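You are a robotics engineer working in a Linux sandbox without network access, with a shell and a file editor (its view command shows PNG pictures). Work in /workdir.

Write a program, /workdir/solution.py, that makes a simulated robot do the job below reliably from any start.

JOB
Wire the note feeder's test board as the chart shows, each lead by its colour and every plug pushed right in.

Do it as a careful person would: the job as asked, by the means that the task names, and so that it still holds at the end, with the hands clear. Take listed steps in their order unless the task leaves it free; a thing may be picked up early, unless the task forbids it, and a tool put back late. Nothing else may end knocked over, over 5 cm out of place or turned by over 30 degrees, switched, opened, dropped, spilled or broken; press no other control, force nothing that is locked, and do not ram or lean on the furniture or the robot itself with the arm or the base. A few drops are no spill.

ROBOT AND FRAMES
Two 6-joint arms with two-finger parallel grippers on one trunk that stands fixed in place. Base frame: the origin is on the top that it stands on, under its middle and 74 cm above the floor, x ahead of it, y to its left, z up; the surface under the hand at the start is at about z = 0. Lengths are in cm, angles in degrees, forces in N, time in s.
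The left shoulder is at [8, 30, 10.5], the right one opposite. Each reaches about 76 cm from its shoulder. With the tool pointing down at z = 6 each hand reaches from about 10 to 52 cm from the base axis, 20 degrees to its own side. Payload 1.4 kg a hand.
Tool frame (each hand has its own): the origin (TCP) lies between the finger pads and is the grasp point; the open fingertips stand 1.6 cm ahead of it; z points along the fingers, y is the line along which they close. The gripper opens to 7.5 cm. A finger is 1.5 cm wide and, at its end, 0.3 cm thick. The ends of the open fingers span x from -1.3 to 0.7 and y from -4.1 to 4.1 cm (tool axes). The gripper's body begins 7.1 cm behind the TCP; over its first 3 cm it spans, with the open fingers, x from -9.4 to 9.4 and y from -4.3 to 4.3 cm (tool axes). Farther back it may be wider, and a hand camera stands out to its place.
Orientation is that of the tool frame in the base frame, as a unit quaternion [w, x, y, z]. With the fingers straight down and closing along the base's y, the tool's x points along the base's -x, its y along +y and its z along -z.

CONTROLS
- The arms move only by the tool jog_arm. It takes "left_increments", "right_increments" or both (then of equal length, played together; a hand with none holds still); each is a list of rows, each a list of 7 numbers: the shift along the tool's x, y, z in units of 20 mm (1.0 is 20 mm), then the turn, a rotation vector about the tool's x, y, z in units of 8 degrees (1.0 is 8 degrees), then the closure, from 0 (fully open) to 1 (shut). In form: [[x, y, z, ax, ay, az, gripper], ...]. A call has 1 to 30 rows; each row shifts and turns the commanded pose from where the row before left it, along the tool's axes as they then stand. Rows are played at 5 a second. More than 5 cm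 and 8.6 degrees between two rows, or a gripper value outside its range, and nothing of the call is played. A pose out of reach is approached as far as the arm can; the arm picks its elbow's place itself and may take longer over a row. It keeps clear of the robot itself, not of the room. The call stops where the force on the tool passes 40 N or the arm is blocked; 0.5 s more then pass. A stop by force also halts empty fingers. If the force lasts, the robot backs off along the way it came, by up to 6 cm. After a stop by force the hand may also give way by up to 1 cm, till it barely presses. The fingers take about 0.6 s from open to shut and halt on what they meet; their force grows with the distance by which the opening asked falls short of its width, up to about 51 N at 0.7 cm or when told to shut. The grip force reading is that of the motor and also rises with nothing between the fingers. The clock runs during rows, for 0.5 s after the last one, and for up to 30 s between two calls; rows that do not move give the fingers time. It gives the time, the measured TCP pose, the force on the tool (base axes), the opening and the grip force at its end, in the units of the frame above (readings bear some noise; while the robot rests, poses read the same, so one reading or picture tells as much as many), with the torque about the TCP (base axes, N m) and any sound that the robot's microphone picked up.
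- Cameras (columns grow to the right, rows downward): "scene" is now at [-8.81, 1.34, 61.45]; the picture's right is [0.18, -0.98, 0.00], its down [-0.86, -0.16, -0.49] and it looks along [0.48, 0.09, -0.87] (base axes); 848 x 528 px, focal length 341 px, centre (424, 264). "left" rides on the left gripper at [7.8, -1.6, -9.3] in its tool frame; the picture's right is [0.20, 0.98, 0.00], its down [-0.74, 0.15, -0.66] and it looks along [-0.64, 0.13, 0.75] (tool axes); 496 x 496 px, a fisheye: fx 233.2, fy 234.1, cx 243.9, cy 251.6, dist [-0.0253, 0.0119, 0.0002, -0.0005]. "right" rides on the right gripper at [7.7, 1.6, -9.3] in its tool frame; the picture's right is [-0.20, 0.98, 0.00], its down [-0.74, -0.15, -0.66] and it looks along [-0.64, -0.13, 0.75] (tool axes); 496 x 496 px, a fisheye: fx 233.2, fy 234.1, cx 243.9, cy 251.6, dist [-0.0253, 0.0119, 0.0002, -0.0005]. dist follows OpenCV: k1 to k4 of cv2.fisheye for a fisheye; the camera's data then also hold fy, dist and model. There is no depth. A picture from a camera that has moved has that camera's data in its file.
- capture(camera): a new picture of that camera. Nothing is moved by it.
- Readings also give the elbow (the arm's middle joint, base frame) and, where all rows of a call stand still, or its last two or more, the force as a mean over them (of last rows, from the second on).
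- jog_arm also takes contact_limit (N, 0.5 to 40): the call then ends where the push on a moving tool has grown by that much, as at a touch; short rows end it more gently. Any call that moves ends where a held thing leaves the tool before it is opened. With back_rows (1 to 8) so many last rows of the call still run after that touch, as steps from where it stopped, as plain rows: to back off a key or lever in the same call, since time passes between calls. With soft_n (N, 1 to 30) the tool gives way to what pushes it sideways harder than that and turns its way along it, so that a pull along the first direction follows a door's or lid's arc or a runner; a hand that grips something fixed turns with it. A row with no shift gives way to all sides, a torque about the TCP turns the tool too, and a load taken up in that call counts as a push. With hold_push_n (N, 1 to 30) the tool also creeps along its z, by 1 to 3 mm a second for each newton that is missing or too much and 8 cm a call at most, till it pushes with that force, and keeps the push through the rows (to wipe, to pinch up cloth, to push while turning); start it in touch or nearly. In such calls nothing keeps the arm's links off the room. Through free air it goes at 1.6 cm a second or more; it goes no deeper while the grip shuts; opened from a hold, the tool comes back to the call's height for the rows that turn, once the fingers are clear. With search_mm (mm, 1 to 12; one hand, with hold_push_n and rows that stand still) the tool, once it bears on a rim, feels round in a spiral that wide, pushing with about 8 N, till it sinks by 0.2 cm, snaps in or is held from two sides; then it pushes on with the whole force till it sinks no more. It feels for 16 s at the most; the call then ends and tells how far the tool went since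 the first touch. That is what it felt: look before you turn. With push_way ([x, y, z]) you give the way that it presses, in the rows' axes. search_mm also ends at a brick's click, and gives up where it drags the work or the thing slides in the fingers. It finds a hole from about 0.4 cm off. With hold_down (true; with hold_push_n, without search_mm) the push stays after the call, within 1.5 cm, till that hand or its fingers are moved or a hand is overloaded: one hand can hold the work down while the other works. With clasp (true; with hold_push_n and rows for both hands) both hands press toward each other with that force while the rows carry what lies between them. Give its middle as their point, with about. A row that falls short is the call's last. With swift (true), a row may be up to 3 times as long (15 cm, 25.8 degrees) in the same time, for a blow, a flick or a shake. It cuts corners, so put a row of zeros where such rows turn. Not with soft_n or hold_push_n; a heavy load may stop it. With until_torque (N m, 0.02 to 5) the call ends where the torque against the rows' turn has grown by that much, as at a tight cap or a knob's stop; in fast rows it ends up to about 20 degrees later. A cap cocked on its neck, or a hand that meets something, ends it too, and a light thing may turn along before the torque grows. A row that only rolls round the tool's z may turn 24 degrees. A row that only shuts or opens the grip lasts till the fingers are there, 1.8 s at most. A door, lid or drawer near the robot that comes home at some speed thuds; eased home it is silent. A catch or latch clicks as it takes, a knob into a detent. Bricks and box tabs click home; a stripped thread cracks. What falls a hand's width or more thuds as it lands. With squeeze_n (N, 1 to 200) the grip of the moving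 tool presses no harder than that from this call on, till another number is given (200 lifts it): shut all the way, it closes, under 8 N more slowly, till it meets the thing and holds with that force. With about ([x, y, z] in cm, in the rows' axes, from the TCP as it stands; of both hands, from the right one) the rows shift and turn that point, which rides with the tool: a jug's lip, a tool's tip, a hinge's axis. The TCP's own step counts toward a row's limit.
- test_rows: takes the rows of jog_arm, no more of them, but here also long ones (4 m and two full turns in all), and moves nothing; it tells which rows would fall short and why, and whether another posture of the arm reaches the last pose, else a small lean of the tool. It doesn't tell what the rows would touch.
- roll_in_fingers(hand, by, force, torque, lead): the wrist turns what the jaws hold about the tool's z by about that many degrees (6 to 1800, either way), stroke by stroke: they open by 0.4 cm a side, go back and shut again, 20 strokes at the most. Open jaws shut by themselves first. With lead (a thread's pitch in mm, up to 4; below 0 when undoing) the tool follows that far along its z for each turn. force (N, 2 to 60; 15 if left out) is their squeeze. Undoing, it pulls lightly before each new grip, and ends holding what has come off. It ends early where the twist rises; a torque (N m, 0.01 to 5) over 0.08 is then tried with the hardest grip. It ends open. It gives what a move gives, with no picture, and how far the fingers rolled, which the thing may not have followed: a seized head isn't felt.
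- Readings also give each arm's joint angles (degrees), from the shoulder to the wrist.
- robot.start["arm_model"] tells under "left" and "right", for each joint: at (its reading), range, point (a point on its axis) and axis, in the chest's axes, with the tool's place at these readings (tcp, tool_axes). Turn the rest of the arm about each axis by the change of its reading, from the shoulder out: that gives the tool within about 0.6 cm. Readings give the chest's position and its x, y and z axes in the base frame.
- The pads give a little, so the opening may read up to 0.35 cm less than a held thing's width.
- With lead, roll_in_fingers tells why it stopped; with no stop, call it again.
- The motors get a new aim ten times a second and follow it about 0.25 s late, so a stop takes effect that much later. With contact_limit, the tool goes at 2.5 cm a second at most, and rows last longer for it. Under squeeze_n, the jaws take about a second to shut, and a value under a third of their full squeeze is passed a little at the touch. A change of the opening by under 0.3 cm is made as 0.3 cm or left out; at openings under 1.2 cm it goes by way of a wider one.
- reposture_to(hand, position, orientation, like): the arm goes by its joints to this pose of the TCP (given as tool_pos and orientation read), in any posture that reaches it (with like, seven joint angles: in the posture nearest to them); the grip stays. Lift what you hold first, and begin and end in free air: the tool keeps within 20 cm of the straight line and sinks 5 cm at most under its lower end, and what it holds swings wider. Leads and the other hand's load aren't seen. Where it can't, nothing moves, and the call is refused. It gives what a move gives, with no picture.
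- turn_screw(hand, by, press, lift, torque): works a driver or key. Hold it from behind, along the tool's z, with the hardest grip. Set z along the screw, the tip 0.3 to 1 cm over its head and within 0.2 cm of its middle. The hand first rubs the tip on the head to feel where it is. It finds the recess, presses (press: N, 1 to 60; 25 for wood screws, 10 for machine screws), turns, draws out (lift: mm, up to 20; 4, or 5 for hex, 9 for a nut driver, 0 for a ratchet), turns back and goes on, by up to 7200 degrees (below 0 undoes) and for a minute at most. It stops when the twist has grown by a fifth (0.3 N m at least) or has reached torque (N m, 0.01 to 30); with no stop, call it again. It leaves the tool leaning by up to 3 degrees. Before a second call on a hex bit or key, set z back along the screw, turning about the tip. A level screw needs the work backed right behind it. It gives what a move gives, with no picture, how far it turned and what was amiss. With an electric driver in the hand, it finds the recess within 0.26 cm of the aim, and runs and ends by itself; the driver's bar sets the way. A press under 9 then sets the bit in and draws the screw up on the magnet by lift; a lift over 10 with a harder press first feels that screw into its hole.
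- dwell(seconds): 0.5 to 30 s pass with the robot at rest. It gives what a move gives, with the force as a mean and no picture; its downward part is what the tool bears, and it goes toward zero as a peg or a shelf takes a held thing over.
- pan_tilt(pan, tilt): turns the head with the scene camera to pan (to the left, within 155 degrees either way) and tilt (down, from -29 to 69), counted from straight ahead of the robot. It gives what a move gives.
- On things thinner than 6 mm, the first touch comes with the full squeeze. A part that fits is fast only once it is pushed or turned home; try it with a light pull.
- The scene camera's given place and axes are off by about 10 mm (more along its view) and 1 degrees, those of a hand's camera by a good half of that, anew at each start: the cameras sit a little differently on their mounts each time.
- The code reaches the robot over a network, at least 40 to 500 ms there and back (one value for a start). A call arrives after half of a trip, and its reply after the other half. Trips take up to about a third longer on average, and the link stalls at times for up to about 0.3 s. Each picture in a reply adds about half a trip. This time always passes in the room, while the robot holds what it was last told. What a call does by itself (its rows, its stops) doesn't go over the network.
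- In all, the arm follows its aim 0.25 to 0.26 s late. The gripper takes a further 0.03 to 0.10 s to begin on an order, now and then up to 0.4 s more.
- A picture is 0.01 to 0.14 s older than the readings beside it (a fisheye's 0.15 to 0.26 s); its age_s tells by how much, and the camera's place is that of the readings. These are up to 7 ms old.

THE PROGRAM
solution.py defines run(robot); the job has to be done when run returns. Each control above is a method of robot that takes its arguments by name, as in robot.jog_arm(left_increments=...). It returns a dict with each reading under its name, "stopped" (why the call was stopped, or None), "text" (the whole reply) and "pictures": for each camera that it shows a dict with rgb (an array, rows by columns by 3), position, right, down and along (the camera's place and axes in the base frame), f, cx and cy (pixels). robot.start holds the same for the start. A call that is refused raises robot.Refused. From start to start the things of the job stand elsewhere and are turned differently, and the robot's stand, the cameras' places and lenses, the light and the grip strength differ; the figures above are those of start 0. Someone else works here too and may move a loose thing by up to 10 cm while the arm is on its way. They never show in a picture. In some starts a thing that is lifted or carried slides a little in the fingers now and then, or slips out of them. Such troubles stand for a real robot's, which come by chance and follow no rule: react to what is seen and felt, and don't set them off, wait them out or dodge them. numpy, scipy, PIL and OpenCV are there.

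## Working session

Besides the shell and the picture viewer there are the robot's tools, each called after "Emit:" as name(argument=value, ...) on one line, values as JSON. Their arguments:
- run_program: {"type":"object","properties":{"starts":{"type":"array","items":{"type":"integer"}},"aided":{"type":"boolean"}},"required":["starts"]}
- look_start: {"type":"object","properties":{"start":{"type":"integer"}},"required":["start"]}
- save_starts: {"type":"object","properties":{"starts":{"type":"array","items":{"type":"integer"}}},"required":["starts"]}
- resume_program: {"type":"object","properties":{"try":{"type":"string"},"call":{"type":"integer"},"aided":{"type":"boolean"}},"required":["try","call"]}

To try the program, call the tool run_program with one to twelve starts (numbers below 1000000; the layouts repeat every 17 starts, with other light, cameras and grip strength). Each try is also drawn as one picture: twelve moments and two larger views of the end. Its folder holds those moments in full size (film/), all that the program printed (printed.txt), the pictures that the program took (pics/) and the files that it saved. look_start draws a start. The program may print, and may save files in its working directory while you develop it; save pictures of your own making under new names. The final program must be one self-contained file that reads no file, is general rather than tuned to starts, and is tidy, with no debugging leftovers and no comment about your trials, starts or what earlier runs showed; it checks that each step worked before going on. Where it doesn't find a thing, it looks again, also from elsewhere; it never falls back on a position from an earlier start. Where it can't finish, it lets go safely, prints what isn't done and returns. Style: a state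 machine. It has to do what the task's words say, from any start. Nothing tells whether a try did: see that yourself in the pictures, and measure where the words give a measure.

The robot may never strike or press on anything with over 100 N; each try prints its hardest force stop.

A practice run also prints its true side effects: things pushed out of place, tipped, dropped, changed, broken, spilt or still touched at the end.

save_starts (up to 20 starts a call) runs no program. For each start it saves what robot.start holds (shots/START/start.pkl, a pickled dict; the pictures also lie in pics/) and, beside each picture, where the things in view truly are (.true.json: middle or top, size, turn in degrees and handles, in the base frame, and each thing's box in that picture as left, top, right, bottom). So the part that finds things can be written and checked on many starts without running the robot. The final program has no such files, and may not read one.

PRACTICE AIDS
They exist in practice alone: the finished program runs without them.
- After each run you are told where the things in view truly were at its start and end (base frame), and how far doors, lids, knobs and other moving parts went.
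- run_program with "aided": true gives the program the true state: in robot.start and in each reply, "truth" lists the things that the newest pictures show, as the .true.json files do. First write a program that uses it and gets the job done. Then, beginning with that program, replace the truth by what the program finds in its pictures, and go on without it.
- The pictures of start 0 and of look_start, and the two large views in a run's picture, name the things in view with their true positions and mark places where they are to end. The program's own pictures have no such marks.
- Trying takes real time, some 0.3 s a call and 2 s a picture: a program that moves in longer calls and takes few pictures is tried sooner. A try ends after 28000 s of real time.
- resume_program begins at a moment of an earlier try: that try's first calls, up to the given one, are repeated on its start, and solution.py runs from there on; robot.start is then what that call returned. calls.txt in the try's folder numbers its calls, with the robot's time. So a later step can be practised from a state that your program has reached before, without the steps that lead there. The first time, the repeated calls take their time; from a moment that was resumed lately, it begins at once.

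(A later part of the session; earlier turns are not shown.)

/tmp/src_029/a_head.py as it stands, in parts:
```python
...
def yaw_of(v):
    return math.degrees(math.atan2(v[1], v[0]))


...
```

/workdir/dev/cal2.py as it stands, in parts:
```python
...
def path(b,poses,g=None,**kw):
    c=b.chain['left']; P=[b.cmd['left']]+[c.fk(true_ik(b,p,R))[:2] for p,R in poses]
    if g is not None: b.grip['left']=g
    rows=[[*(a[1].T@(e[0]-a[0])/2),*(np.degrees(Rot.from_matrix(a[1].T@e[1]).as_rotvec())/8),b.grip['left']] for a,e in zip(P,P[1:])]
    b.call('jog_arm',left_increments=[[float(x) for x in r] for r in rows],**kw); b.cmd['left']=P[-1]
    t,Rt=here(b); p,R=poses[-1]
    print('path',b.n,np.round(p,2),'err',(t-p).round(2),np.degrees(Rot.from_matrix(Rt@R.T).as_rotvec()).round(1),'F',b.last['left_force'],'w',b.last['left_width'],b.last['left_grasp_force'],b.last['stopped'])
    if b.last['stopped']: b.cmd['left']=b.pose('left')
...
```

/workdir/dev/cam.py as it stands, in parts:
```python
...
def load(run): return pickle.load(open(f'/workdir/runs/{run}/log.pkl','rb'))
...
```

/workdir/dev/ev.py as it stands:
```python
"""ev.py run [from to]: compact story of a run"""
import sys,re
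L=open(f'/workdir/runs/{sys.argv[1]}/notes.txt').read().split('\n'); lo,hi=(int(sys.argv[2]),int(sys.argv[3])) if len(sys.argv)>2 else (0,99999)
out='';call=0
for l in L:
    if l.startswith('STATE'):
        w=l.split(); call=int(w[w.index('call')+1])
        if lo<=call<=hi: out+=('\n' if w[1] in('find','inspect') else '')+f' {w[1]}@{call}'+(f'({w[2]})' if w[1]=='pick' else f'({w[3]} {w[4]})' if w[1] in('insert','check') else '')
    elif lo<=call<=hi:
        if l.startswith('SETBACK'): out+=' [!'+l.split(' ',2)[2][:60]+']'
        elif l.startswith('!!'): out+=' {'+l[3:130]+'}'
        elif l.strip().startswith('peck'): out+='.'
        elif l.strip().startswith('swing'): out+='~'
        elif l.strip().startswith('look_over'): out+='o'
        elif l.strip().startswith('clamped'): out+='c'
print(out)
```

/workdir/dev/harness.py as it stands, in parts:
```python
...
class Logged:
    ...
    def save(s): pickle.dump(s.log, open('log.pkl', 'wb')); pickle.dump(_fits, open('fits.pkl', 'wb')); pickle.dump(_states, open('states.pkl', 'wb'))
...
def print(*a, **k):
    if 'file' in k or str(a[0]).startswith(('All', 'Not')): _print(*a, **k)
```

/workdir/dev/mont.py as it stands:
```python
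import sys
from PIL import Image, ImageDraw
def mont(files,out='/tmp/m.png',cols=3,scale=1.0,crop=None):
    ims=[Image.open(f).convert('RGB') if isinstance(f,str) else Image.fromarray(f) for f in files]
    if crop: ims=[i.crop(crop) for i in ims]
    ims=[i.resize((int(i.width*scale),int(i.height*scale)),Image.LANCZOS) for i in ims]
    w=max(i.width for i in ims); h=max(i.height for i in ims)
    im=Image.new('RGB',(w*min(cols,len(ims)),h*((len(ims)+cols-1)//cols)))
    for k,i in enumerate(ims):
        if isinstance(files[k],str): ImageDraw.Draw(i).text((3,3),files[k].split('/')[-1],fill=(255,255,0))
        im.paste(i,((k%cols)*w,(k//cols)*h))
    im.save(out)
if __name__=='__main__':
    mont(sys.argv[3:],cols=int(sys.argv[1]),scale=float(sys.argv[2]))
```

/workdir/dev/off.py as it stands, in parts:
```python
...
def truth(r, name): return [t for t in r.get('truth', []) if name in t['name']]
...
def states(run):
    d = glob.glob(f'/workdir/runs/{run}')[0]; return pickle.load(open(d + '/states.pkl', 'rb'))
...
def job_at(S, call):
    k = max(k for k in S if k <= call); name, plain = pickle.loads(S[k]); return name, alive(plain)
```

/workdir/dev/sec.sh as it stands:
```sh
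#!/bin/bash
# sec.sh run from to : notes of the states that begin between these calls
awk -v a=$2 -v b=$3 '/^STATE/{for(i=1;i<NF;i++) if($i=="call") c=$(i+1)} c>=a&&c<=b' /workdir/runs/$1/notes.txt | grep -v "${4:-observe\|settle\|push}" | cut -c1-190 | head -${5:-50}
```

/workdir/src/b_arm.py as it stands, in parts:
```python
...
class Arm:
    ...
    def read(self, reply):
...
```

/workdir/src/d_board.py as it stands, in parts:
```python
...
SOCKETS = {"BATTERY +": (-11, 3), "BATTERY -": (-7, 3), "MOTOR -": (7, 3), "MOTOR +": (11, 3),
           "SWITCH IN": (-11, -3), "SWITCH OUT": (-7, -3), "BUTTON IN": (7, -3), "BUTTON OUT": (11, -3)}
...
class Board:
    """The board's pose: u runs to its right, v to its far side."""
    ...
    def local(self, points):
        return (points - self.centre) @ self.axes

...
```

```bash
cd /workdir && cat > dev/t48.py <<'EOF'
"""handedness of the lead at the pick, and where the loose end hangs and lands"""
exec(open('/workdir/dev/off.py').read())
import re
def tool(r):
    w,x,y,z=r['left_orientation']; return np.array(r['left_tool_pos']),Rotation.from_quat([x,y,z,w]).as_matrix()
rows=[]
for run in sorted(sum((glob.glob(f'/workdir/runs/{p}*') for p in sys.argv[1:]),[])):
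    log=pickle.load(open(run+'/log.pkl','rb')); N=open(run+'/notes.txt').read()
    t=truth(log[0][2],'board'); TB=Board(*t[0]['centre'][:2],t[0]['yaw'])
    done=set(); hand=None; hang=None
    for line in N.split('\n'):
        m=re.match(r'STATE (\w+) (\w+) (.*) call (\d+)',line)
        if m: st,col,c=m.group(1),m.group(2),int(m.group(4))
        m2=re.match(r'  approach (\S+)',line)
        if m2: side=(float(m2.group(1))+270)%360-270
        m2=re.match(r'  pick (\w+) \[(.*?)\] \[(.*?)\]',line)
        if m2 and col not in done:
            P=np.array(m2.group(2).split(),float); a=np.array(m2.group(3).split(),float); hand=None
            for k in range(c,c+6):
                T=[np.array(x['centre']) for x in truth(log[k][2],col+' plug')]
                if len(T)==2:
                    o=max(T,key=lambda x:math.dist(x,P)); hand=np.cross(a,o-P)[2]; break
        if m and st=='insert' and col not in done:
            hang=None
            for k in range(c-1,c-12,-1):
                r=log[k][2]
                if 'left_tool_pos' in r and r['left_tool_pos'][2]>44:
                    T=[np.array(x['centre']) for x in truth(r,col+' plug')]
                    if len(T)==2:
                        p,R=tool(r); o=min(T,key=lambda x:x[2]); g=max(T,key=lambda x:x[2]); d=o-g
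                        hang='hang az %4.0f off %4.1f drop %4.1f'%((yaw_of(d)-yaw_of(R[:,1])-90+180)%360-180,math.hypot(*d[:2]),-d[2]); break
        if m and st=='check' and col not in done:
            done.add(col); out=None; sock=m.group(3)
            for k in range(c,min(c+12,len(log))):
                tb=truth(log[k][2],'board')
                if tb: TB=Board(*tb[0]['centre'][:2],tb[0]['yaw'])
                T=[TB.local(np.array(x['centre'])) for x in truth(log[k][2],col+' plug') if abs(x['centre'][2]-5.8)>0.3]
                if T: out=T[0]; break
            if out is None: continue
            d=out[:2]-SOCKETS[sock]
            rows.append((np.sign(hand or 0),col,'%-12s %-6s hand %5.1f %s side %4.0f lies az %4.0f dist %4.1f z %.1f'%(os.path.basename(run),col,hand or 0,hang,side,(yaw_of(d)-side)%360-180,np.linalg.norm(d),out[2])))
for r in sorted(rows): print(r[2])
EOF
python3 dev/t48.py 030 031
```

```text
030_start0   black  hand  -3.9 None side  -39 lies az   49 dist 13.7 z 1.0
030_start11  black  hand  -3.5 hang az -128 off  8.4 drop 24.3 side  -21 lies az   30 dist 22.0 z 0.7
030_start13  black  hand  -3.7 hang az -110 off  9.9 drop 19.1 side  -14 lies az   33 dist 20.4 z 1.0
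030_start2   black  hand  -4.5 hang az -114 off  9.9 drop 19.0 side    7 lies az   28 dist 20.4 z 0.6
030_start8   black  hand  -4.8 hang az -113 off 11.1 drop 17.9 side  -15 lies az   39 dist 17.8 z 0.9
031_start2   black  hand  -4.5 hang az -110 off  9.6 drop 19.5 side    7 lies az   -5 dist 12.6 z 1.1
031_start4   black  hand  -3.8 hang az  -96 off 10.0 drop 19.3 side   17 lies az   19 dist 19.7 z 1.0
031_start5   black  hand  -3.2 hang az -116 off  8.9 drop 20.1 side    5 lies az   22 dist 20.6 z 0.8
031_start6   black  hand  -4.6 hang az -108 off  9.3 drop 20.4 side   -6 lies az   32 dist 19.5 z 1.0
031_start7   black  hand  -4.3 None side  -43 lies az   61 dist 12.6 z 1.2
030_start0   blue   hand  -3.9 None side -149 lies az  -32 dist 15.2 z 0.8
030_start1   blue   hand  -5.8 None side -158 lies az   -6 dist 18.0 z 0.7
030_start11  blue   hand  -4.1 None side  -91 lies az  -94 dist 10.6 z 0.6
030_start13  blue   hand  -4.1 None side -154 lies az  -62 dist 11.4 z 0.6
030_start2   blue   hand  -4.9 None side -156 lies az  -10 dist 14.4 z 1.0
030_start8   blue   hand  -5.1 None side -155 lies az   -9 dist 13.3 z 0.9
031_start2   blue   hand  -9.1 None side -173 lies az    5 dist 16.9 z 1.0
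031_start4   blue   hand  -6.9 None side -103 lies az  -39 dist 12.1 z 0.8
031_start7   blue   hand  -3.9 None side -173 lies az    1 dist 17.4 z 0.6
030_start13  red    hand  -3.9 hang az -101 off 12.4 drop 15.4 side  -44 lies az   68 dist 14.8 z 0.9
030_start2   red    hand  -4.2 hang az -113 off  8.7 drop 21.4 side   27 lies az   18 dist 22.4 z 0.6
031_start2   red    hand  -4.4 hang az -113 off  8.5 drop 21.1 side   27 lies az   25 dist 19.4 z 1.0
031_start4   red    hand  -3.0 hang az  -86 off 12.2 drop 15.0 side   27 lies az   25 dist 18.1 z 1.0
030_start13  yellow hand  -3.8 hang az -112 off  7.9 drop 21.0 side  -14 lies az   28 dist 21.8 z 1.0
031_start2   yellow hand  -4.4 hang az -111 off  5.6 drop 22.1 side    7 lies az   24 dist 18.7 z 1.0
031_start4   yellow hand  -3.6 hang az  -98 off 11.1 drop 19.9 side   17 lies az   10 dist 19.1 z 1.0
031_start5   yellow hand  -3.6 hang az -117 off  5.9 drop 23.5 side    5 lies az   13 dist 20.6 z 0.6
031_start7   yellow hand  -4.3 hang az -112 off  8.4 drop 20.5 side    7 lies az   20 dist 21.4 z 0.7
030_start1   black  hand   3.6 hang az -120 off  7.1 drop 24.0 side   12 lies az   18 dist 22.4 z 0.9
031_start5   blue   hand   5.7 None side -151 lies az  -27 dist 12.6 z 0.6
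030_start0   red    hand   3.4 hang az -129 off  6.3 drop 26.2 side  -39 lies az   37 dist 23.1 z 0.6
030_start1   red    hand   2.2 hang az   53 off  2.7 drop 26.1 side   22 lies az    8 dist 25.0 z 0.8
030_start11  red    hand   4.1 hang az  180 off  2.0 drop 26.9 side  -41 lies az   36 dist 24.7 z 0.7
030_start8   red    hand   3.0 hang az -157 off  5.1 drop 26.5 side  -45 lies az   60 dist 25.8 z 0.7
031_start5   red    hand   4.3 hang az -169 off  6.8 drop 26.7 side  -45 lies az   72 dist 21.5 z 0.9
031_start6   red    hand   3.4 hang az -145 off  5.3 drop 26.5 side  -46 lies az   56 dist 25.3 z 0.7
031_start7   red    hand   2.5 hang az -119 off  9.7 drop 21.1 side   27 lies az   17 dist 21.1 z 0.6
030_start0   yellow hand   3.8 hang az -147 off 11.6 drop 24.7 side   -9 lies az   -3 dist 21.9 z 0.7
030_start1   yellow hand   3.7 hang az -130 off  8.7 drop 25.2 side   22 lies az    3 dist 22.4 z 0.6
030_start11  yellow hand   4.4 hang az -151 off  8.5 drop 25.5 side  -31 lies az   22 dist 23.0 z 0.7
030_start2   yellow hand   3.6 hang az -144 off  6.5 drop 26.1 side    7 lies az   17 dist 23.5 z 0.6
030_start8   yellow hand   4.5 hang az -130 off  5.1 drop 26.6 side    5 lies az   12 dist 23.2 z 0.6
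031_start3   yellow hand   4.6 hang az -157 off  6.0 drop 26.7 side   -2 lies az   14 dist 23.5 z 0.6
031_start6   yellow hand   3.2 hang az -139 off  6.2 drop 25.7 side   -6 lies az    0 dist 22.2 z 0.7
```

```bash
cd /workdir && python3 dev/path.py 031_start5 566 578; bash dev/sec.sh 031_start5 548 580 'observe\|settle\|push\|board \|belief' 12 | cut -c1-220;  bash dev/sec.sh 031_start3 150 205 'observe\|settle\|push\|board \|belief' 22 | cut -c1-220; python3 dev/ev.py 031_start4 | grep -a -o '[a-z]*@[0-9]*[^@]*{stopped' | cut -c1-80
```

```text
pick blue leash None
567 -27,12,2/18 F [0, -1, 2] [[-27, 7, 1], [-28, 11, 1]] B -0.2 -0.1 0
568 -26,13,7/18 F [2, 2, -1] [[-27, 7, 1], [-28, 12, 4]] B -0.2 -0.1 0
569 -27,12,5/18 F [0, 0, 0] [[-27, 7, 1], [-28, 12, 4]] B -0.2 -0.1 0
570  F [0] [[-27, 7, 1], [-28, 12, 4]] B -0.2 -0.1 0
571 -29,11,17/28 -29,9,25/33 F [2, -1, -4] [[-20, 1, 1], [-29, 8, 22]] B -0.4 -0.3 1
572 -31,11,34/36 -29,14,44/37 -18,21,45/20 -5,24,46/3 7,23,47/-13 19,19,48/-30 F [1, 1, 0] [[18, 18, 17], [19, 20, 47]] 
573 29,12,47/-46 31,10,47/-50 31,10,47/-50 F [1, 0, 2] [[35, 9, 16], [32, 11, 47]] 
574 30,10,40/-53 29,9,33/-57 24,8,27/-55 19,6,22/-52 18,5,21/-52 F [3, -2, 1] [[32, 5, 1], [19, 6, 20]] B -1.1 -1.5 6
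575 20,5,19/-88 21,6,19/-128 24,7,19/-166 27,7,21/-195 27,7,21/-195 F [1, -1, 1] [[30, 5, 1], [28, 7, 20]] B -1.1 -1.5 6
576 26,6,21/-195 F [2, -1, 0] [[30, 5, 1], [28, 7, 20]] B -1.1 -1.5 6
577  F [0] [[30, 5, 1], [28, 7, 20]] B -1.1 -1.5 6
578  F [1, -2, 2] [[30, 5, 1], [28, 7, 20]] B -1.1 -1.5 6
STATE check red SWITCH IN call 551 t 974.1
    check 553 SWITCH IN (array([-0.  , -0.01,  0.01]), np.float64(0.6373418093489294)) truth (array([-0.03,  0.12, -1.3 ]), 1)
STATE find red SWITCH IN call 554 t 977.6
  look_over left [36.5  58.41  0.  ] 556 {'blue': [([38.5, 58.7, 0.6], 1.91), ([34.6, 57.9, 0.6], 1.89)]}
STATE pick blue SWITCH IN call 556 t 981.7
  pick left [38.47 58.72  0.57] [-0.21  0.98  0.03] -1 0 173.7 cost -0.27
    down [0.25 0.13 0.13] [ 0.2 -0.1  0.3]
    load [-0.8  -0.    1.18] 171.74 -0.0 width 1.1 quality 0.29 0.33
STATE present blue SWITCH IN call 570 t 1004.4
  swing [34.57 57.93  0.57] [28.55  3.81  0.  ] [28.  6.  0.]
  station [29.16  4.05 19.76] -105.15 [-0.72  0.19  0.67] [ 0.29 -0.37 -0.12  0.01 -0.02]
STATE clamp blue SWITCH IN call 575 t 1028.1
STATE pick yellow SWITCH OUT call 153 t 292.7
  pick left [22.52 61.18  0.6 ] [0.18 0.98 0.01] -1 0 172.31 cost -0.24
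    down [0.04 0.08 0.05] [ 0.6 -0.1  6.2]
    load [-0.83  0.    1.18] 172.14 -0.01 width 1.09 quality 0.21 0.25
STATE present yellow SWITCH OUT call 163 t 308.8
  station [31.07 24.51 24.24] -60.99 [-0.64 -0.36  0.68] [ 0.17 -0.05  0.12  0.83 -0.06]
STATE clamp yellow SWITCH OUT call 165 t 316.7
    load [-0.79  0.02  1.09] 170.42 -0.0 width 1.09 quality 0.29 0.29
    clamped 0.2 [1.4 0.  0.7] [ 0.7 -0.8  1.4]
STATE regrasp yellow SWITCH OUT call 179 t 336.5
SETBACK regrasp the left arm cannot reach [26.4 25.  28.2]
STATE recover yellow SWITCH OUT call 181 t 339.1
STATE regrasp yellow SWITCH OUT call 185 t 347.2
SETBACK regrasp the left arm cannot reach [26.4 25.  28.2]
STATE recover yellow SWITCH OUT call 187 t 349.7
STATE fetch yellow SWITCH OUT call 191 t 353.4
SETBACK fetch there is no free spot to lay the plug down
STATE recover yellow SWITCH OUT call 191 t 353.4
STATE regrasp yellow SWITCH OUT call 193 t 357.2
SETBACK regrasp the left arm cannot reach [26.4 24.9 28.1]
STATE recover yellow SWITCH OUT call 195 t 359.2
STATE fetch yellow SWITCH OUT call 199 t 363.5
plan@60oo {stopped
recover@69 {stopped
pick@669(blue) {stopped
recover@671 {stopped
```

```bash
cd /workdir && cat dev/harness.py; cat dev/res.py; bash dev/sec.sh 031_start4 60 72 'observe\|settle\|push\|belief' 12 | cut -c1-220; python3 dev/path.py 031_start4 64 71;  python3 dev/path.py 031_start4 664 672
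```

```text
# ---- development harness
import pickle, time as _time, base64, zlib, traceback
class Logged:
    def __init__(s, robot):
        s._r = robot; s.start = robot.start; s.Refused = robot.Refused; s.log = []; s.n = 0; s.clock = 0; s.truth = []; s.keep('start', {}, robot.start)
    def keep(s, name, kw, r):
        s.last = r; s.clock = r.get('time', s.clock)
        for p in r.get('pictures', {}).values(): p['tag'] = s.n
        if r.get('pictures'): s.truth = r.get('truth', [])
        r = dict(r); r.pop('text', None)
        if r.get('stopped'): note('!! stopped', r['stopped'])
        if any('reach' in k for k in r): note('!! reach', [k for k in r if 'reach' in k])
        if 'pictures' in r: r['pictures'] = {c: {k: v for k, v in p.items() if k != 'rgb'} for c, p in r['pictures'].items()}
        s.log.append((name, kw, r))
    def __getattr__(s, name):
        if name.startswith('__'): raise AttributeError(name)
        def call(**kw):
            r = getattr(s._r, name)(**kw); s.n += 1; s.keep(name, kw, r)
            return r
        return call
    def save(s): pickle.dump(s.log, open('log.pkl', 'wb')); pickle.dump(_fits, open('fits.pkl', 'wb')); pickle.dump(_states, open('states.pkl', 'wb'))
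def truth(r, name): return [t for t in r.get('truth', []) if name in t['name']]
_notes = open('notes.txt', 'w'); _fits = []; _states = {}; _tb = {}
def note(*a):
    with np.printoptions(suppress=True, precision=2, linewidth=200): print(*[round(float(x), 2) if isinstance(x, (float, np.floating)) else x for x in a], file=_notes, flush=True)
def keep_fit(view, belief, fit, screens, colour, seen):
    _fits.append((view.tag, colour, view.p, view.R, belief.centre, belief.axis, belief.doubt.copy(), fit.centre, fit.axis, list(screens), seen))
def _true_board(job):
    for t in job.robot.truth:
        if 'board' in t['name']: _tb['b'] = Board(*t['centre'][:2], t['yaw'])
    if 'b' not in _tb:
        for t in truth(job.robot.start, 'board'): _tb['b'] = Board(*t['centre'][:2], t['yaw'])
    return _tb.get('b')
def true_plug(job, plug):
    """belief minus truth, in the board's axes"""
    T = [np.array(t['centre']) for t in job.robot.truth if t['name'] == job.colour + ' plug']; B = _true_board(job)
    if not T or B is None: return None
    return min((job.room.board.local(plug.at(0.15)) - B.local(t) for t in T), key=np.linalg.norm)
def true_tip(job):
    T = [t for t in job.robot.truth if t['name'] == job.colour + ' plug']; B = _true_board(job)
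    if not T or B is None: return None
    t = min(T, key=lambda t: math.dist(t['centre'], B.socket(job.socket)))
    return B.local(np.array(t['centre'])) - (*SOCKETS[job.socket], 7.2), t.get('tilt')
def _plain(x):
    if isinstance(x, Logged): return ('$robot',)
    if hasattr(x, '__self__') and isinstance(x.__self__, Job): return ('$method', x.__name__)
    if isinstance(x, (Arm, Chain, Board, Room, Plug, Job)): return ('$' + type(x).__name__, {k: _plain(v) for k, v in vars(x).items() if k != 'survey'})
    if isinstance(x, dict): return {k: _plain(v) for k, v in x.items()}
    if isinstance(x, (list, tuple)): return type(x)(_plain(v) for v in x)
    return x
def _alive(x, robot):
    if isinstance(x, tuple) and x and isinstance(x[0], str) and x[0].startswith('$'):
        if x[0] == '$robot': return robot
        if x[0] == '$method': return x
        o = object.__new__(globals()[x[0][1:]]); vars(o).update({k: _alive(v, robot) for k, v in x[1].items()}); return o
    if isinstance(x, dict): return {k: _alive(v, robot) for k, v in x.items()}
    if isinstance(x, (list, tuple)): return type(x)(_alive(v, robot) for v in x)
    return x
class _Enough(Exception): pass
LIMIT = 99; RESUME = None
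def checkpoint(job, state):
    _states[job.robot.n] = pickle.dumps((state.__name__, _plain(job)))
    if job.room and len(job.home) >= LIMIT: raise _Enough
def run(robot):
    r = Logged(robot)
    try:
        if RESUME:
            name, plain = pickle.loads(zlib.decompress(base64.b64decode(RESUME[min(RESUME, key=lambda t: abs(t - robot.start['time']))]))); job = _alive(plain, r); job.survey = getattr(job, name)
            if getattr(job, 'again', None): job.again = getattr(job, job.again[1])
            for k, v in DEFAULTS.items(): vars(job).setdefault(k, v)
        else: job = Job(r)
        job.run()
    except _Enough: pass
    except Exception: note(traceback.format_exc()); raise
    finally: r.save()
DEFAULTS = {}
def keep_cand(*a): pass
_print = print
def print(*a, **k):
    if 'file' in k or str(a[0]).startswith(('All', 'Not')): _print(*a, **k)
"""res.py run:call ... -> prints a RESUME line (keyed by the robot's time at that call)"""
import sys,pickle,zlib,base64,glob
R={}
for a in sys.argv[1:]:
    run,call=a.split(':'); d=glob.glob(f'/workdir/runs/{run}')[0]; S=pickle.load(open(d+'/states.pkl','rb')); log=pickle.load(open(d+'/log.pkl','rb'))
    t=next(r['time'] for n,k,r in log[int(call)::-1] if 'time' in r); R[t]=base64.b64encode(zlib.compress(S[int(call)])).decode()
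print('RESUME='+repr(R))
STATE plan None None call 60 t 116.4
    board 0.09 0.0 [ 2.49 -7.85  0.  ]
  look_over left [27.91  0.93  0.  ] 63 {'red': [([32.5, 3.0, 0.6], 2.09), ([32.8, 6.9, 0.7], 2.04), ([32.6, 6.4, 1.9], 2.01)], 'yellow': [([34.5, -0.0, 0.6], 1.78), ([34.5, -4.0, 0.6], 1.74
    board 0.05 0.0 [-9.85 11.17  0.  ]
  look_over left [40.28 59.85  0.  ] 66 {'blue': [([39.5, 69.6, 0.6], 1.9), ([43.9, 70.3, 0.6], 1.32)]}
!! stopped stopped in row 4 (left hand): the force on the tool passed its limit at 40 N (the readings are from after the stop); the commanded pose is now the measured one
SETBACK plan the left arm was stopped on its way
STATE recover None None call 69 t 157.2
!! stopped stopped in row 2 (left hand): the force on the tool passed its limit at 40 N (the readings are from after the stop); the commanded pose is now the measured one
plan None leash None
check red leash [-11.    3.    8.4]
665 -15,-4,11/-117 F [1, -1, -2] [[-12, 6, 6], [-12, 0, 6]] B -0.7 2.7 0
666  F [0] [[-12, 6, 6], [-12, 0, 6]] B -0.7 2.7 0
667 -16,-3,19/-120 -15,-3,24/-122 F [0, -3, -3] [[-12, 6, 6], [-12, 0, 6]] B -0.7 2.7 0
668 -28,2,24/-127 -39,6,22/-127 -49,9,19/-124 -49,9,19/-124 F [-4, -4, -2] [[-12, 6, 6], [-12, 0, 6]] 
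669  F [0] [[-12, 6, 6], [-12, 0, 6]] 
670 -46,8,15/-93 -43,8,11/-52 -40,8,9/-10 -39,9,7/27 -38,9,7/41 F [-2, -2, -1] [[-12, 6, 6], [-12, 0, 6]] B -0.7 2.7 0
671 -44,12,7/38 F [4, 4, 2] [[-12, 6, 6], [-12, 0, 6]] B -0.7 2.7 0
672 -43,12,7/38 F [4, 4, 1] [[-12, 6, 6], [-12, 0, 6]] B -0.7 2.7 0Traceback (most recent call last):
  File "/workdir/dev/path.py", line 14, in <module>
    T=[B.local(np.array(x['centre'])).round().astype(int).tolist() for x in truth(r,j.colour+' plug')]
                                                                                    ~~~~~~~~^~~~~~~~
TypeError: unsupported operand type(s) for +: 'NoneType' and 'str'
```

```bash
cd /workdir && grep -a calibrated runs/031_start*/notes.txt | cut -c6-200; python3 - <<'EOF'
import pickle,numpy as np
log=pickle.load(open('/workdir/runs/031_start4/log.pkl','rb'))
for i in (65,67,68,69,70,71,72,668,670,671,672,673,674):
    n,kw,r=log[i]
    if 'left_tool_pos' in r: print(i,n,len(kw.get('left_increments',[])),r['left_tool_pos'],r['left_joint angles'],r['left_force'],r['left_ft_torque'],(r['stopped'] or '')[:30],[k for k in r if 'reach' in k or 'sound' in k])
print(log[0][2]['arm_model']['left']['range'])
EOF
python3 dev/pv.py 031_start4 66,669 -m left -c 2 -s 0.8
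```

```text
031_start2/notes.txt:  calibrated left 14 94 0.68 [ 0.3  -0.14  0.56 -0.23 -0.01 -0.17  0.    0.    0.27  0.47  1.07 -1.68  0.    0.    0.1   0.05 -0.45 -0.   -0.15  0.    0.37  0.11 -0.  ]
031_start2/notes.txt:  calibrated right 12 94 0.65 [ 0.22 -0.65  0.1   0.61 -0.07 -0.2   0.01  0.    0.37 -1.35 -0.94 -0.05 -0.66  0.13  0.36 -0.1  -0.39  0.   -0.27  0.01 -0.43  0.14  0.03]
031_start3/notes.txt:  calibrated left 14 88 0.45 [ 0.24  0.32 -0.41  0.13  0.48  0.08  0.    0.31 -0.4  -1.2  -1.8   1.83  0.    0.    0.04 -0.11 -0.55 -0.    0.02 -0.01 -0.02 -0.02 -0.03]
031_start3/notes.txt:  calibrated right 12 92 0.41 [ 0.17 -0.05  0.16  0.28  0.24 -0.62 -0.03  0.46 -0.04  0.86  1.56  0.28  0.47 -0.13  0.14 -0.17 -0.62 -0.   -0.15  0.09 -0.06  0.23  0.01]
031_start4/notes.txt:  calibrated left 14 100 0.88 [ 0.21 -0.06 -1.48  0.26 -0.46 -0.34 -0.   -0.64  0.23  6.56 -1.47  1.5  -0.    0.   -0.43  0.56  0.04  0.    0.26  0.12  0.2  -0.11  0.03]
031_start4/notes.txt:  calibrated right 12 94 0.48 [-0.63 -0.14  0.04  0.26 -0.11 -0.27  0.53 -0.03  0.13  0.28  1.9  -2.6  -2.65  0.08  0.13 -0.05 -0.54  0.02 -0.01 -0.02 -0.24  0.15 -0.01]
031_start4/notes.txt:  calibrated left 14 103 0.87 [ 0.17 -0.05 -1.46  0.26 -0.35 -0.35  0.   -0.36  0.45  6.49 -1.39  1.53 -0.    0.   -0.31  0.53 -0.2  -0.    0.24 -0.11  0.27  0.43  0.01]
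031_start4/notes.txt:  calibrated right 12 90 0.46 [-0.64 -0.11  0.02  0.24 -0.09  0.16  0.7  -0.45  0.11  0.67  1.91 -2.8  -2.46  0.17 -0.   -0.09 -0.51  0.03 -0.   -0.03 -0.24  0.62 -0.07]
031_start5/notes.txt:  calibrated left 14 91 0.55 [-0.74  0.23  0.42  0.16 -0.   -0.18 -0.    0.11 -0.2  -0.1  -1.49 -1.04  0.    0.   -0.05  0.24 -0.33  0.   -0.09  0.08  0.29  0.14  0.07]
031_start5/notes.txt:  calibrated right 12 94 0.4 [ 0.72  0.15 -0.8   0.31  0.17  0.24 -0.65 -0.35  1.17 -0.3  -0.79  1.93 -0.14 -0.22  0.12 -0.37 -0.42 -0.03 -0.26 -0.21 -0.25  0.09  0.24]
031_start6/notes.txt:  calibrated left 14 83 0.55 [-0.4  -0.31  0.85 -0.18 -0.49  0.75 -0.    0.39  0.13  0.63  2.35 -0.95  0.   -0.    0.05 -0.13 -0.83  0.   -0.08  0.1   0.25  0.21 -0.01]
031_start6/notes.txt:  calibrated right 12 94 0.59 [ 0.25 -0.15  0.16 -0.49 -0.44  0.68  1.04 -0.16 -0.37 -0.89  1.46  0.31 -0.11  0.47 -0.05  0.14 -0.33  0.04 -0.1   0.03  0.03  0.17  0.05]
031_start7/notes.txt:  calibrated left 14 93 0.41 [-1.13  0.82  0.62 -0.32 -0.89  0.62 -0.   -0.06  0.34 -1.33  1.26 -0.54  0.   -0.    0.12 -0.   -0.43 -0.   -0.02 -0.08  0.11  0.01 -0.05]
031_start7/notes.txt:  calibrated right 12 94 0.47 [ 0.49  0.61  0.23  0.43  0.08  0.31  0.82  0.44  0.23  0.64  1.45 -1.82  1.13  0.45  0.18 -0.02 -0.51  0.03 -0.07 -0.08 -0.28 -0.21 -0.18]
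65 jog_arm 7 [42.98, 70.88, 13.95] [-59.5, 61.0, 0.0, 18.8, 76.0, 61.0, 52.0] [-1.9, -3.6, -1.6] [0.01, -0.04, 0.02]  []
67 jog_arm 30 [55.59, 15.26, 31.54] [19.5, 35.6, 0.0, 23.8, 69.8, 90.9, -33.0] [4.8, -1.0, 2.2] [-0.04, 0.08, -0.03]  []
68 jog_arm 23 [54.37, 10.66, 26.4] [25.6, 38.8, 0.0, 27.4, 71.9, 92.5, -39.3] [6.6, -3.8, 2.8] [0.04, 0.1, -0.04] stopped in row 4 (left hand):  []
69 jog_arm 7 [56.26, 16.58, 27.09] [17.3, 37.8, 0.0, 27.7, 70.5, 89.6, -31.1] [-7.0, 1.7, -5.3] [0.01, -0.14, 0.02]  []
70 jog_arm 1 [56.3, 16.56, 27.14] [17.3, 37.9, 0.0, 27.4, 70.6, 89.6, -31.1] [-3.6, 0.8, -2.9] [0.02, -0.08, -0.02]  []
71 jog_arm 0 [56.3, 16.57, 27.14] [17.3, 37.9, 0.0, 27.4, 70.6, 89.6, -31.1] [-4.0, 0.4, -3.2] [0.0, -0.04, 0.03]  []
72 jog_arm 1 [56.29, 16.58, 26.24] [17.3, 38.5, 0.0, 27.9, 70.9, 89.7, -30.8] [-8.6, 2.4, -7.6] [0.0, -0.14, 0.0]  []
668 jog_arm 18 [44.17, 78.29, 19.83] [-47.4, 36.6, 0.0, 59.8, 32.5, 90.7, -89.1] [-3.6, -4.0, -1.6] [-0.06, -0.01, -0.05]  []
670 jog_arm 25 [46.22, 73.12, 6.44] [-46.4, 61.2, 0.0, 28.8, 65.1, 106.5, 75.5] [-2.5, -2.2, -1.3] [0.03, -0.11, 0.0] stopped in row 25 (left hand): []
671 jog_arm 3 [45.34, 72.69, 6.86] [-46.5, 60.4, 0.0, 28.9, 66.0, 106.4, 67.1] [4.3, 3.6, 1.9] [0.01, 0.03, 0.04]  []
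672 jog_arm 1 [45.33, 72.69, 6.86] [-46.5, 60.4, 0.0, 29.0, 66.0, 106.4, 67.1] [3.8, 3.7, 1.0] [0.0, 0.01, 0.03]  []
673 jog_arm 0 [45.33, 72.69, 6.86] [-46.5, 60.3, 0.0, 29.0, 66.0, 106.4, 67.1] [3.5, 3.4, 1.5] [-0.04, 0.03, 0.07]  []
674 jog_arm 1 [45.12, 72.46, 5.59] [-46.5, 60.8, 0.0, 30.7, 65.4, 106.4, 67.1] [7.4, 6.2, 1.8] [-0.02, 0.06, 0.03]  []
[[-148.0, 173.0], [-88.0, 118.0], [0.0, 0.0], [2.0, 175.0], [-88.0, 88.0], [2.0, 178.0], [-118.0, 118.0]]
[66, 669]
```

View /tmp/m.png

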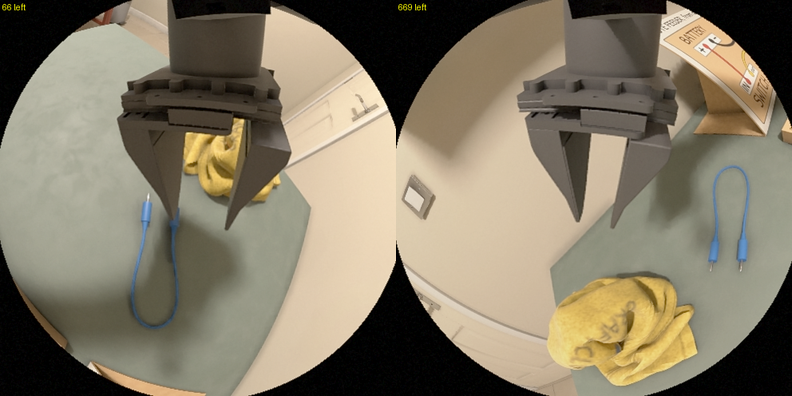

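```bash
cd /workdir && cat > solution.py <<'EOF'
import numpy as np, cv2
def run(robot):
    p=np.array(robot.start['left_tool_pos'])
    robot.pan_tilt(pan=65,tilt=25)
    for i in range(2):
        r=robot.capture(camera='scene')
        robot.dwell(seconds=3)
    print(p,[t['centre'] for t in r.get('truth',[]) if 'plug' in t['name'] and t['centre'][2]>10])
EOF
```

```text
(no output)
```

Emit:
resume_program(try="031_start2", call=266, aided=true)

```text
start 2: the program ran to its end; ended at 552 s after 5 calls; force stops 0; side effects: fd black lead a is still touched; fd black lead is still touched; picture: runs/032_start2/film.png
truly, at the start (base frame, cm): red lead middle [29.1, 7.1, 0.3]; red plug middle [38.8, 8.1, 0.6], turned 73.0 degrees; red plug middle [38.3, 4.1, 0.6], turned -85.0 degrees; yellow lead middle [27.2, -2.1, 0.3]; yellow plug middle [36.6, 0.6, 0.6], turned 83.0 degrees; yellow plug middle [36.9, -3.4, 0.6], turned -74.0 degrees; blue lead middle [41.1, 59.9, 0.3]; blue plug middle [43.9, 69.3, 0.6], turned 140.0 degrees; blue plug middle [47.4, 67.3, 0.6], turned -17.0 degrees; black lead middle [28.2, -12.6, 0.3]; black plug middle [37.1, -8.5, 0.6], turned 92.0 degrees; black plug middle [38.0, -12.4, 0.6], turned -65.0 degrees; test board middle [30.6, 32.2, 3.0], turned -97.0 degrees; wiring chart middle [59.9, 34.1, 13.3], turned -84.0 degrees
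truly, at the end (base frame, cm): red lead middle [29.1, 7.1, 0.3]; red plug middle [38.8, 8.1, 0.6], turned 70.0 degrees; red plug middle [38.4, 4.1, 0.6], turned -70.0 degrees; yellow lead middle [26.2, 32.1, 12.3]; yellow plug middle [28.5, 39.5, 5.8], turned 90.0 degrees; yellow plug middle [26.8, 25.6, 5.8], turned -135.0 degrees; blue lead middle [41.1, 59.9, 0.3]; blue plug middle [43.9, 69.3, 0.6], turned 140.0 degrees; blue plug middle [47.4, 67.3, 0.6], turned -17.0 degrees; black lead middle [15.2, 67.5, 41.8]; black plug middle [14.8, 67.4, 26.5], turned 63.0 degrees
[24.33 65.9  47.44] [[24.7, 67.0, 46.0], [14.8, 67.4, 26.5]]
```

```bash
cd /workdir && ls runs/032_start2/pics | tail -3; python3 -c "
from PIL import Image
import glob
f=sorted(glob.glob('/workdir/runs/032_start2/pics/*scene.png'))[-1]
Image.open(f).crop((224,60,624,460)).resize((800,800),Image.BICUBIC).save('/tmp/m.png')"
```

```text
311_scene.png
313_scene.json
313_scene.png
```

View /tmp/m.png

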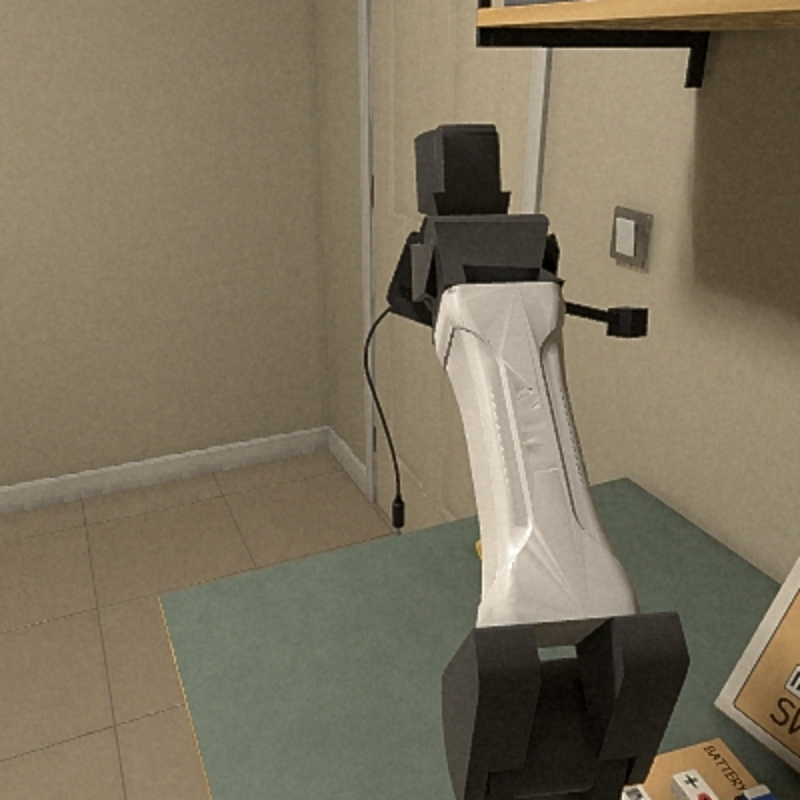

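```bash
cd /workdir && python3 - <<'EOF'
import pickle,glob,os,numpy as np
for run in sorted(glob.glob('/workdir/runs/02[6-9]*')+glob.glob('/workdir/runs/03[01]*')):
    if not os.path.exists(run+'/log.pkl'): continue
    log=pickle.load(open(run+'/log.pkl','rb')); out=[]; J=[]
    for i,(n,kw,r) in enumerate(log):
        if n!='jog_arm': continue
        h='left' if 'left_increments' in kw else 'right'; q=r[h+'_joint angles']
        if r.get('stopped') or any('reach' in k for k in r):
            out.append('%d%s:%s J3 %d J5 %d z%d'%(i,h[0],'F' if 'force' in (r.get('stopped') or '') else 'B' if r.get('stopped') else 'R',q[3],q[5],r[h+'_tool_pos'][2]))
        if h=='left': J.append((q[3],r['left_tool_pos'][2]))
    J=np.array(J)
    print(os.path.basename(run),'minJ3 low %d high %d'%(J[J[:,1]<4,0].min(initial=999),J[J[:,1]>40,0].min(initial=999)),out[:8])
EOF
```

```text
026_start0 minJ3 low 55 high 40 ['278l:R J3 142 J5 65 z6', '287l:R J3 139 J5 70 z7']
026_start2 minJ3 low 41 high 25 ['251l:B J3 108 J5 94 z6', '903l:F J3 70 J5 89 z10', '905l:F J3 70 J5 89 z9', '908l:F J3 69 J5 88 z8', '910l:F J3 70 J5 88 z8', '927l:R J3 69 J5 87 z8', '932l:R J3 69 J5 87 z8', '936l:R J3 69 J5 87 z8']
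026_start5 minJ3 low 73 high 38 ['143r:B J3 156 J5 73 z18', '147r:B J3 158 J5 71 z16', '151r:B J3 159 J5 69 z14', '155r:B J3 159 J5 68 z13', '159r:B J3 159 J5 66 z13', '163r:B J3 159 J5 64 z13', '384r:B J3 167 J5 83 z18', '388r:B J3 168 J5 83 z17']
026_start8 minJ3 low 27 high 8 []
029_start0 minJ3 low 55 high 39 []
029_start11 minJ3 low 51 high 48 []
029_start13 minJ3 low 26 high 42 ['792l:F J3 89 J5 87 z6']
029_start2 minJ3 low 41 high 34 []
029_start5 minJ3 low 73 high 40 ['317l:B J3 115 J5 93 z3']
029_start8 minJ3 low 29 high 36 []
030_start0 minJ3 low 55 high 49 []
030_start1 minJ3 low 37 high 38 ['134l:F J3 127 J5 117 z7', '218l:F J3 136 J5 114 z7', '294l:F J3 118 J5 118 z7', '517l:F J3 113 J5 117 z7']
030_start11 minJ3 low 53 high 43 []
030_start13 minJ3 low 47 high 45 []
030_start2 minJ3 low 23 high 42 []
030_start8 minJ3 low 27 high 41 ['129l:F J3 122 J5 112 z7']
031_start2 minJ3 low 21 high 0 ['571l:B J3 0 J5 80 z25', '572l:R J3 0 J5 80 z25', '575l:R J3 0 J5 80 z25', '579l:R J3 0 J5 80 z25', '583l:R J3 0 J5 80 z25']
031_start3 minJ3 low 67 high 52 []
031_start4 minJ3 low 40 high 37 ['68l:F J3 27 J5 92 z26', '73l:F J3 28 J5 89 z25', '670l:F J3 28 J5 106 z6', '675l:F J3 29 J5 107 z6', '750l:R J3 132 J5 90 z7', '762l:R J3 132 J5 92 z7']
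031_start5 minJ3 low 52 high 46 []
031_start6 minJ3 low 39 high 48 []
031_start7 minJ3 low 47 high 37 ['225l:F J3 130 J5 115 z6', '982l:F J3 93 J5 47 z4']
```

```bash
cd /workdir && bash dev/sec.sh 031_start4 768 835 'observe\|settle\|push\|board \|STATE' 24 | cut -c1-200; python3 dev/pv.py 031_start4 770-782 -m left -c 5 -s 0.64; cp /tmp/m.png /tmp/m1.png;  python3 dev/pv.py 031_start7 350-363 -m left -c 5 -s 0.64; python3 -c "
from PIL import Image
a,b=Image.open('/tmp/m1.png'),Image.open('/tmp/m.png'); m=Image.new('RGB',(max(a.width,b.width),a.height+b.height)); m.paste(a,(0,0)); m.paste(b,(0,a.height)); m.save('/tmp/m.png')"
```

```text
  look_over left [28.91 -0.35  0.  ] 770 {}
  look_over left [27.88  0.96  0.  ] 772 {'blue': [([36.6, 9.9, 0.5], 1.54)]}
  look_over left [36.55  9.85  0.52] 774 {'blue': [([36.4, 9.7, 0.6], 1.63), ([38.3, 18.0, 0.5], 1.23)]}
  pick left [36.36  9.75  0.58] [-0.18 -0.98  0.01] -1 0 -179.19 cost 2.48
    belief left [36.36  9.66  1.  ] [-0.17 -0.97 -0.15] truth [ 0.   -0.13  0.18]
    belief left [36.29  9.54  0.84] [-0.17 -0.97 -0.19] truth [ 0.13 -0.19  0.01]
    down [ 1.61 -0.59  1.36] [ 0.8 -0.4 -0.1]
SETBACK pick the left hand shut to 0.0 cm, not on a plug's body
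  look_over left [36.36  9.75  0.  ] 793 {'blue': [([36.5, 9.7, 0.6], 1.58), ([38.8, 20.6, 0.5], 1.33)]}
  pick left [36.53  9.67  0.58] [-0.14 -0.99  0.02] -1 0 -178.71 cost 2.81
    belief left [36.47  9.67  0.69] [-0.16 -0.99 -0.06] truth [-0.1  -0.14 -0.02]
    belief left [36.33  9.59  0.75] [-0.15 -0.98 -0.09] truth [-0.   -0.27  0.04]
    down [ 1.25 -0.53  1.3 ] [-1.4  2.5 -0.1]
SETBACK pick the left hand shut to 0.0 cm, not on a plug's body
  look_over left [36.53  9.67  0.  ] 813 {'blue': [([36.5, 9.7, 0.6], 1.54)]}
  pick left [36.52  9.66  0.58] [-0.09 -1.    0.02] -1 0 -179.03 cost 2.22
    belief left [36.7   9.66  0.68] [-0.09 -0.99 -0.07] truth [-0.1  -0.09  0.07]
    belief left [36.65  9.61  0.77] [-0.09 -0.99 -0.14] truth [-0.04 -0.13  0.15]
    down [ 1.5  -0.84  1.41] [ 3.  -2.5  1.2]
SETBACK pick the left hand shut to 0.0 cm, not on a plug's body
  look_over left [36.52  9.66  0.  ] 832 {'blue': [([36.7, 9.5, 2.0], 1.62)]}
  pick left [36.71  9.54  2.04] [-0.11 -0.78 -0.62] -1 0 163.72 cost 1.67
    belief left [36.43  9.52  1.76] [-0.05 -0.81 -0.58] truth [ 0.04 -0.34  1.07]
    belief left [36.52  9.66  1.55] [-0.03 -0.88 -0.47] truth [-0.09 -0.26  0.88]
[770, 772, 774, 776, 779]
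[351, 353, 355, 357, 362]
```

View /tmp/m.png

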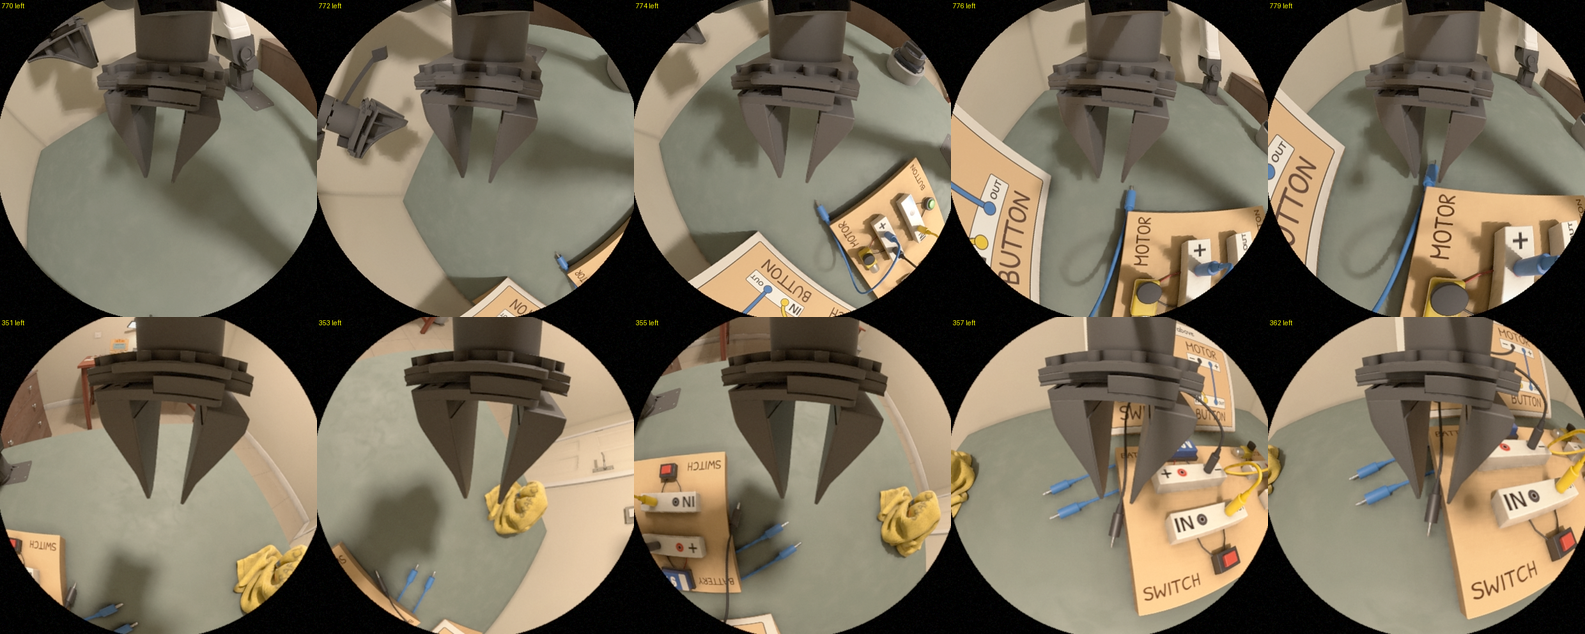

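```bash
cd /workdir && cat > dev/t49.py <<'EOF'
"""t49.py run from to: believed aim minus reading at each state"""
exec(open('/workdir/dev/off.py').read())
run,a,b=sys.argv[1],int(sys.argv[2]),int(sys.argv[3]); S=states(run); log=pickle.load(open(f'/workdir/runs/{run}/log.pkl','rb'))
for k in sorted(S):
    if a<=k<=b:
        n,j=job_at(S,k); print(k,n,np.degrees(j.left.aim-j.left.reading).round(1),np.degrees(j.left.reading).round())
EOF
python3 dev/t49.py 031_start4 730 930 | awk 'NR%2==0 || NR<8'; bash dev/sec.sh 031_start4 742 766 'observe\|settle\|board \|STATE' 24 | cut -c1-200; python3 - <<'EOF'
import pickle
log=pickle.load(open('/workdir/runs/031_start4/log.pkl','rb'))
for i in range(748,753): print(i,log[i][2].get('left_joint angles'),{k:v for k,v in log[i][2].items() if 'reach' in k})
EOF
```

```text
736 approach [-0.4 -0.2  0.5 -0.1 -0.9  0.1] [ 15.  -9. 126.  13.  31.  81.]
738 insert [-0.7 -0.4  0.5 -1.  -0.8 -0.5] [ 23. -19. 120.  45.  92.   1.]
743 seat [-0.3  1.   1.2  0.9 -0.   0.1] [ 23. -18. 129.  35.  92.   1.]
765 check [-1.2  2.1 -0.   4.  -1.5 -0.3] [ 27. -26. 127.  38.  96.   4.]
768 find [-1.5  4.1 -1.3  3.5 -1.3 -0.4] [ 28. -25. 101.  56.  97.   4.]
774 pick [-0.5  2.1  2.3  0.7 -5.  -0.9] [ 63.  28.  74.  75. 124. -76.]
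786 recover [ 0.1  1.4  3.  -0.1 -2.3  0.6] [ 39.  26.  92.  51.  93. -63.]
791 find [ 1.2  2.  -1.6  2.3  6.   0.9] [-57.   6.  89.  75.  84.   0.]
806 recover [-0.   1.6  2.9 -0.2 -1.5 -0.1] [ 39.  26.  92.  51.  92. -62.]
813 pick [0.1 2.6 2.  0.9 0.7 0.2] [17.  3. 92. 46. 87. 86.]
830 find [ 0.4  1.4 -0.2  1.3  4.2  0.8] [-56.   7.  88.  76.  86.   0.]
845 recover [-0.3  1.3  3.2 -1.1 -1.   0.1] [ 42.  34.  79.  63. 102. -51.]
853 pick [-0.3  1.7  4.  -0.7 -0.5  0.2] [20. 28. 76. 64. 75. 53.]
870 find [ 0.   0.4 -0.6  1.2  2.4  0.3] [-56.   7.  88.  76.  86.   1.]
885 recover [-0.2 -0.7  3.7 -1.6 -0.6 -0.4] [ 44.  43.  69.  74. 108. -45.]
892 pick [-0.2  1.3  2.1 -0.4  0.5  0.1] [14. 18. 89. 47. 80. 69.]
909 find [-0.1  1.4 -0.7  0.6  1.3  0.4] [-55.   7.  88.  75.  89.   1.]
922 recover [-0.2  0.8  1.9 -0.8 -0.3  0.2] [ 42.  35.  80.  64. 101. -50.]
929 pick [ 0.1  0.6  1.7 -1.2 -0.4  0.3] [18. 35. 62. 72. 78. 54.]
    push 6 True [-0.12  0.01 -0.76] [ 1.4 -1.4  7. ]
    push 10 True [-0.28  0.03 -1.05] [-1.5 -0.3 11.6]
    push 14 True [-0.48  0.04 -1.56] [-0.3 -0.1 16.8]
    push 18 True [-0.74  0.04 -1.89] [ 0.3 -0.3 16.8]
    push 22 True [-0.99 -0.01 -2.14] [-0.6 -0.2 20.7]
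    push 26 True [-1.07  0.   -2.21] [ 0.2 -2.  24.3]
!! reach ['left hand out of reach, approached as far as the arm can']
    push 30 False [-1.15 -0.08 -2.25] [ 0.6 -1.4 25.5]
    eased [-0.03  0.04 -1.32] [2.5 2.  1.3] advance 0.93
    truth (array([ 0.01,  0.06, -1.4 ]), 1)
    push 6 True [-0.11  0.07 -1.42] [0.8 1.7 7.3]
    push 10 True [-0.2   0.05 -1.51] [0.4 0.8 8.6]
    push 14 True [-0.37  0.04 -1.6 ] [ 0.1  0.5 14.4]
    push 18 True [-0.57 -0.02 -1.78] [ 0.5  0.6 16.9]
    push 22 True [-0.79 -0.   -2.04] [ 0.3 -0.8 17.5]
    push 26 True [-0.97 -0.   -2.23] [-0.4 -0.5 20.7]
    push 30 True [-1.12 -0.07 -2.29] [-0.1  0.5 25.8]
!! reach ['left hand out of reach, approached as far as the arm can']
    push 34 False [-1.2  -0.17 -2.33] [ 0.8 -0.7 25.7]
    eased [ 0.08  0.1  -1.31] [ 1.2  2.6 -0.9] advance -0.01
    check 767 MOTOR + (array([-0.01, -0.04, -0.05]), np.float64(0.5832797266641513)) truth (array([ 0.11,  0.08, -1.4 ]), 1)
748 [23.2, -17.2, 0.0, 132.4, 33.2, 91.1, 1.9] {}
749 [23.0, -17.2, 0.0, 132.5, 33.2, 90.8, 1.9] {}
750 [23.1, -17.2, 0.0, 132.6, 33.2, 90.7, 2.0] {'left hand out of reach, approached as far as the arm can': "row 3 (row 3: the arm would meet the robot's body; short by 0.4 cm and 1.0 degrees)"}
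751 [23.5, -17.9, 0.0, 131.3, 32.7, 92.8, 2.0] {}
752 [23.5, -17.9, 0.0, 131.4, 32.6, 92.2, 2.0] {}
```

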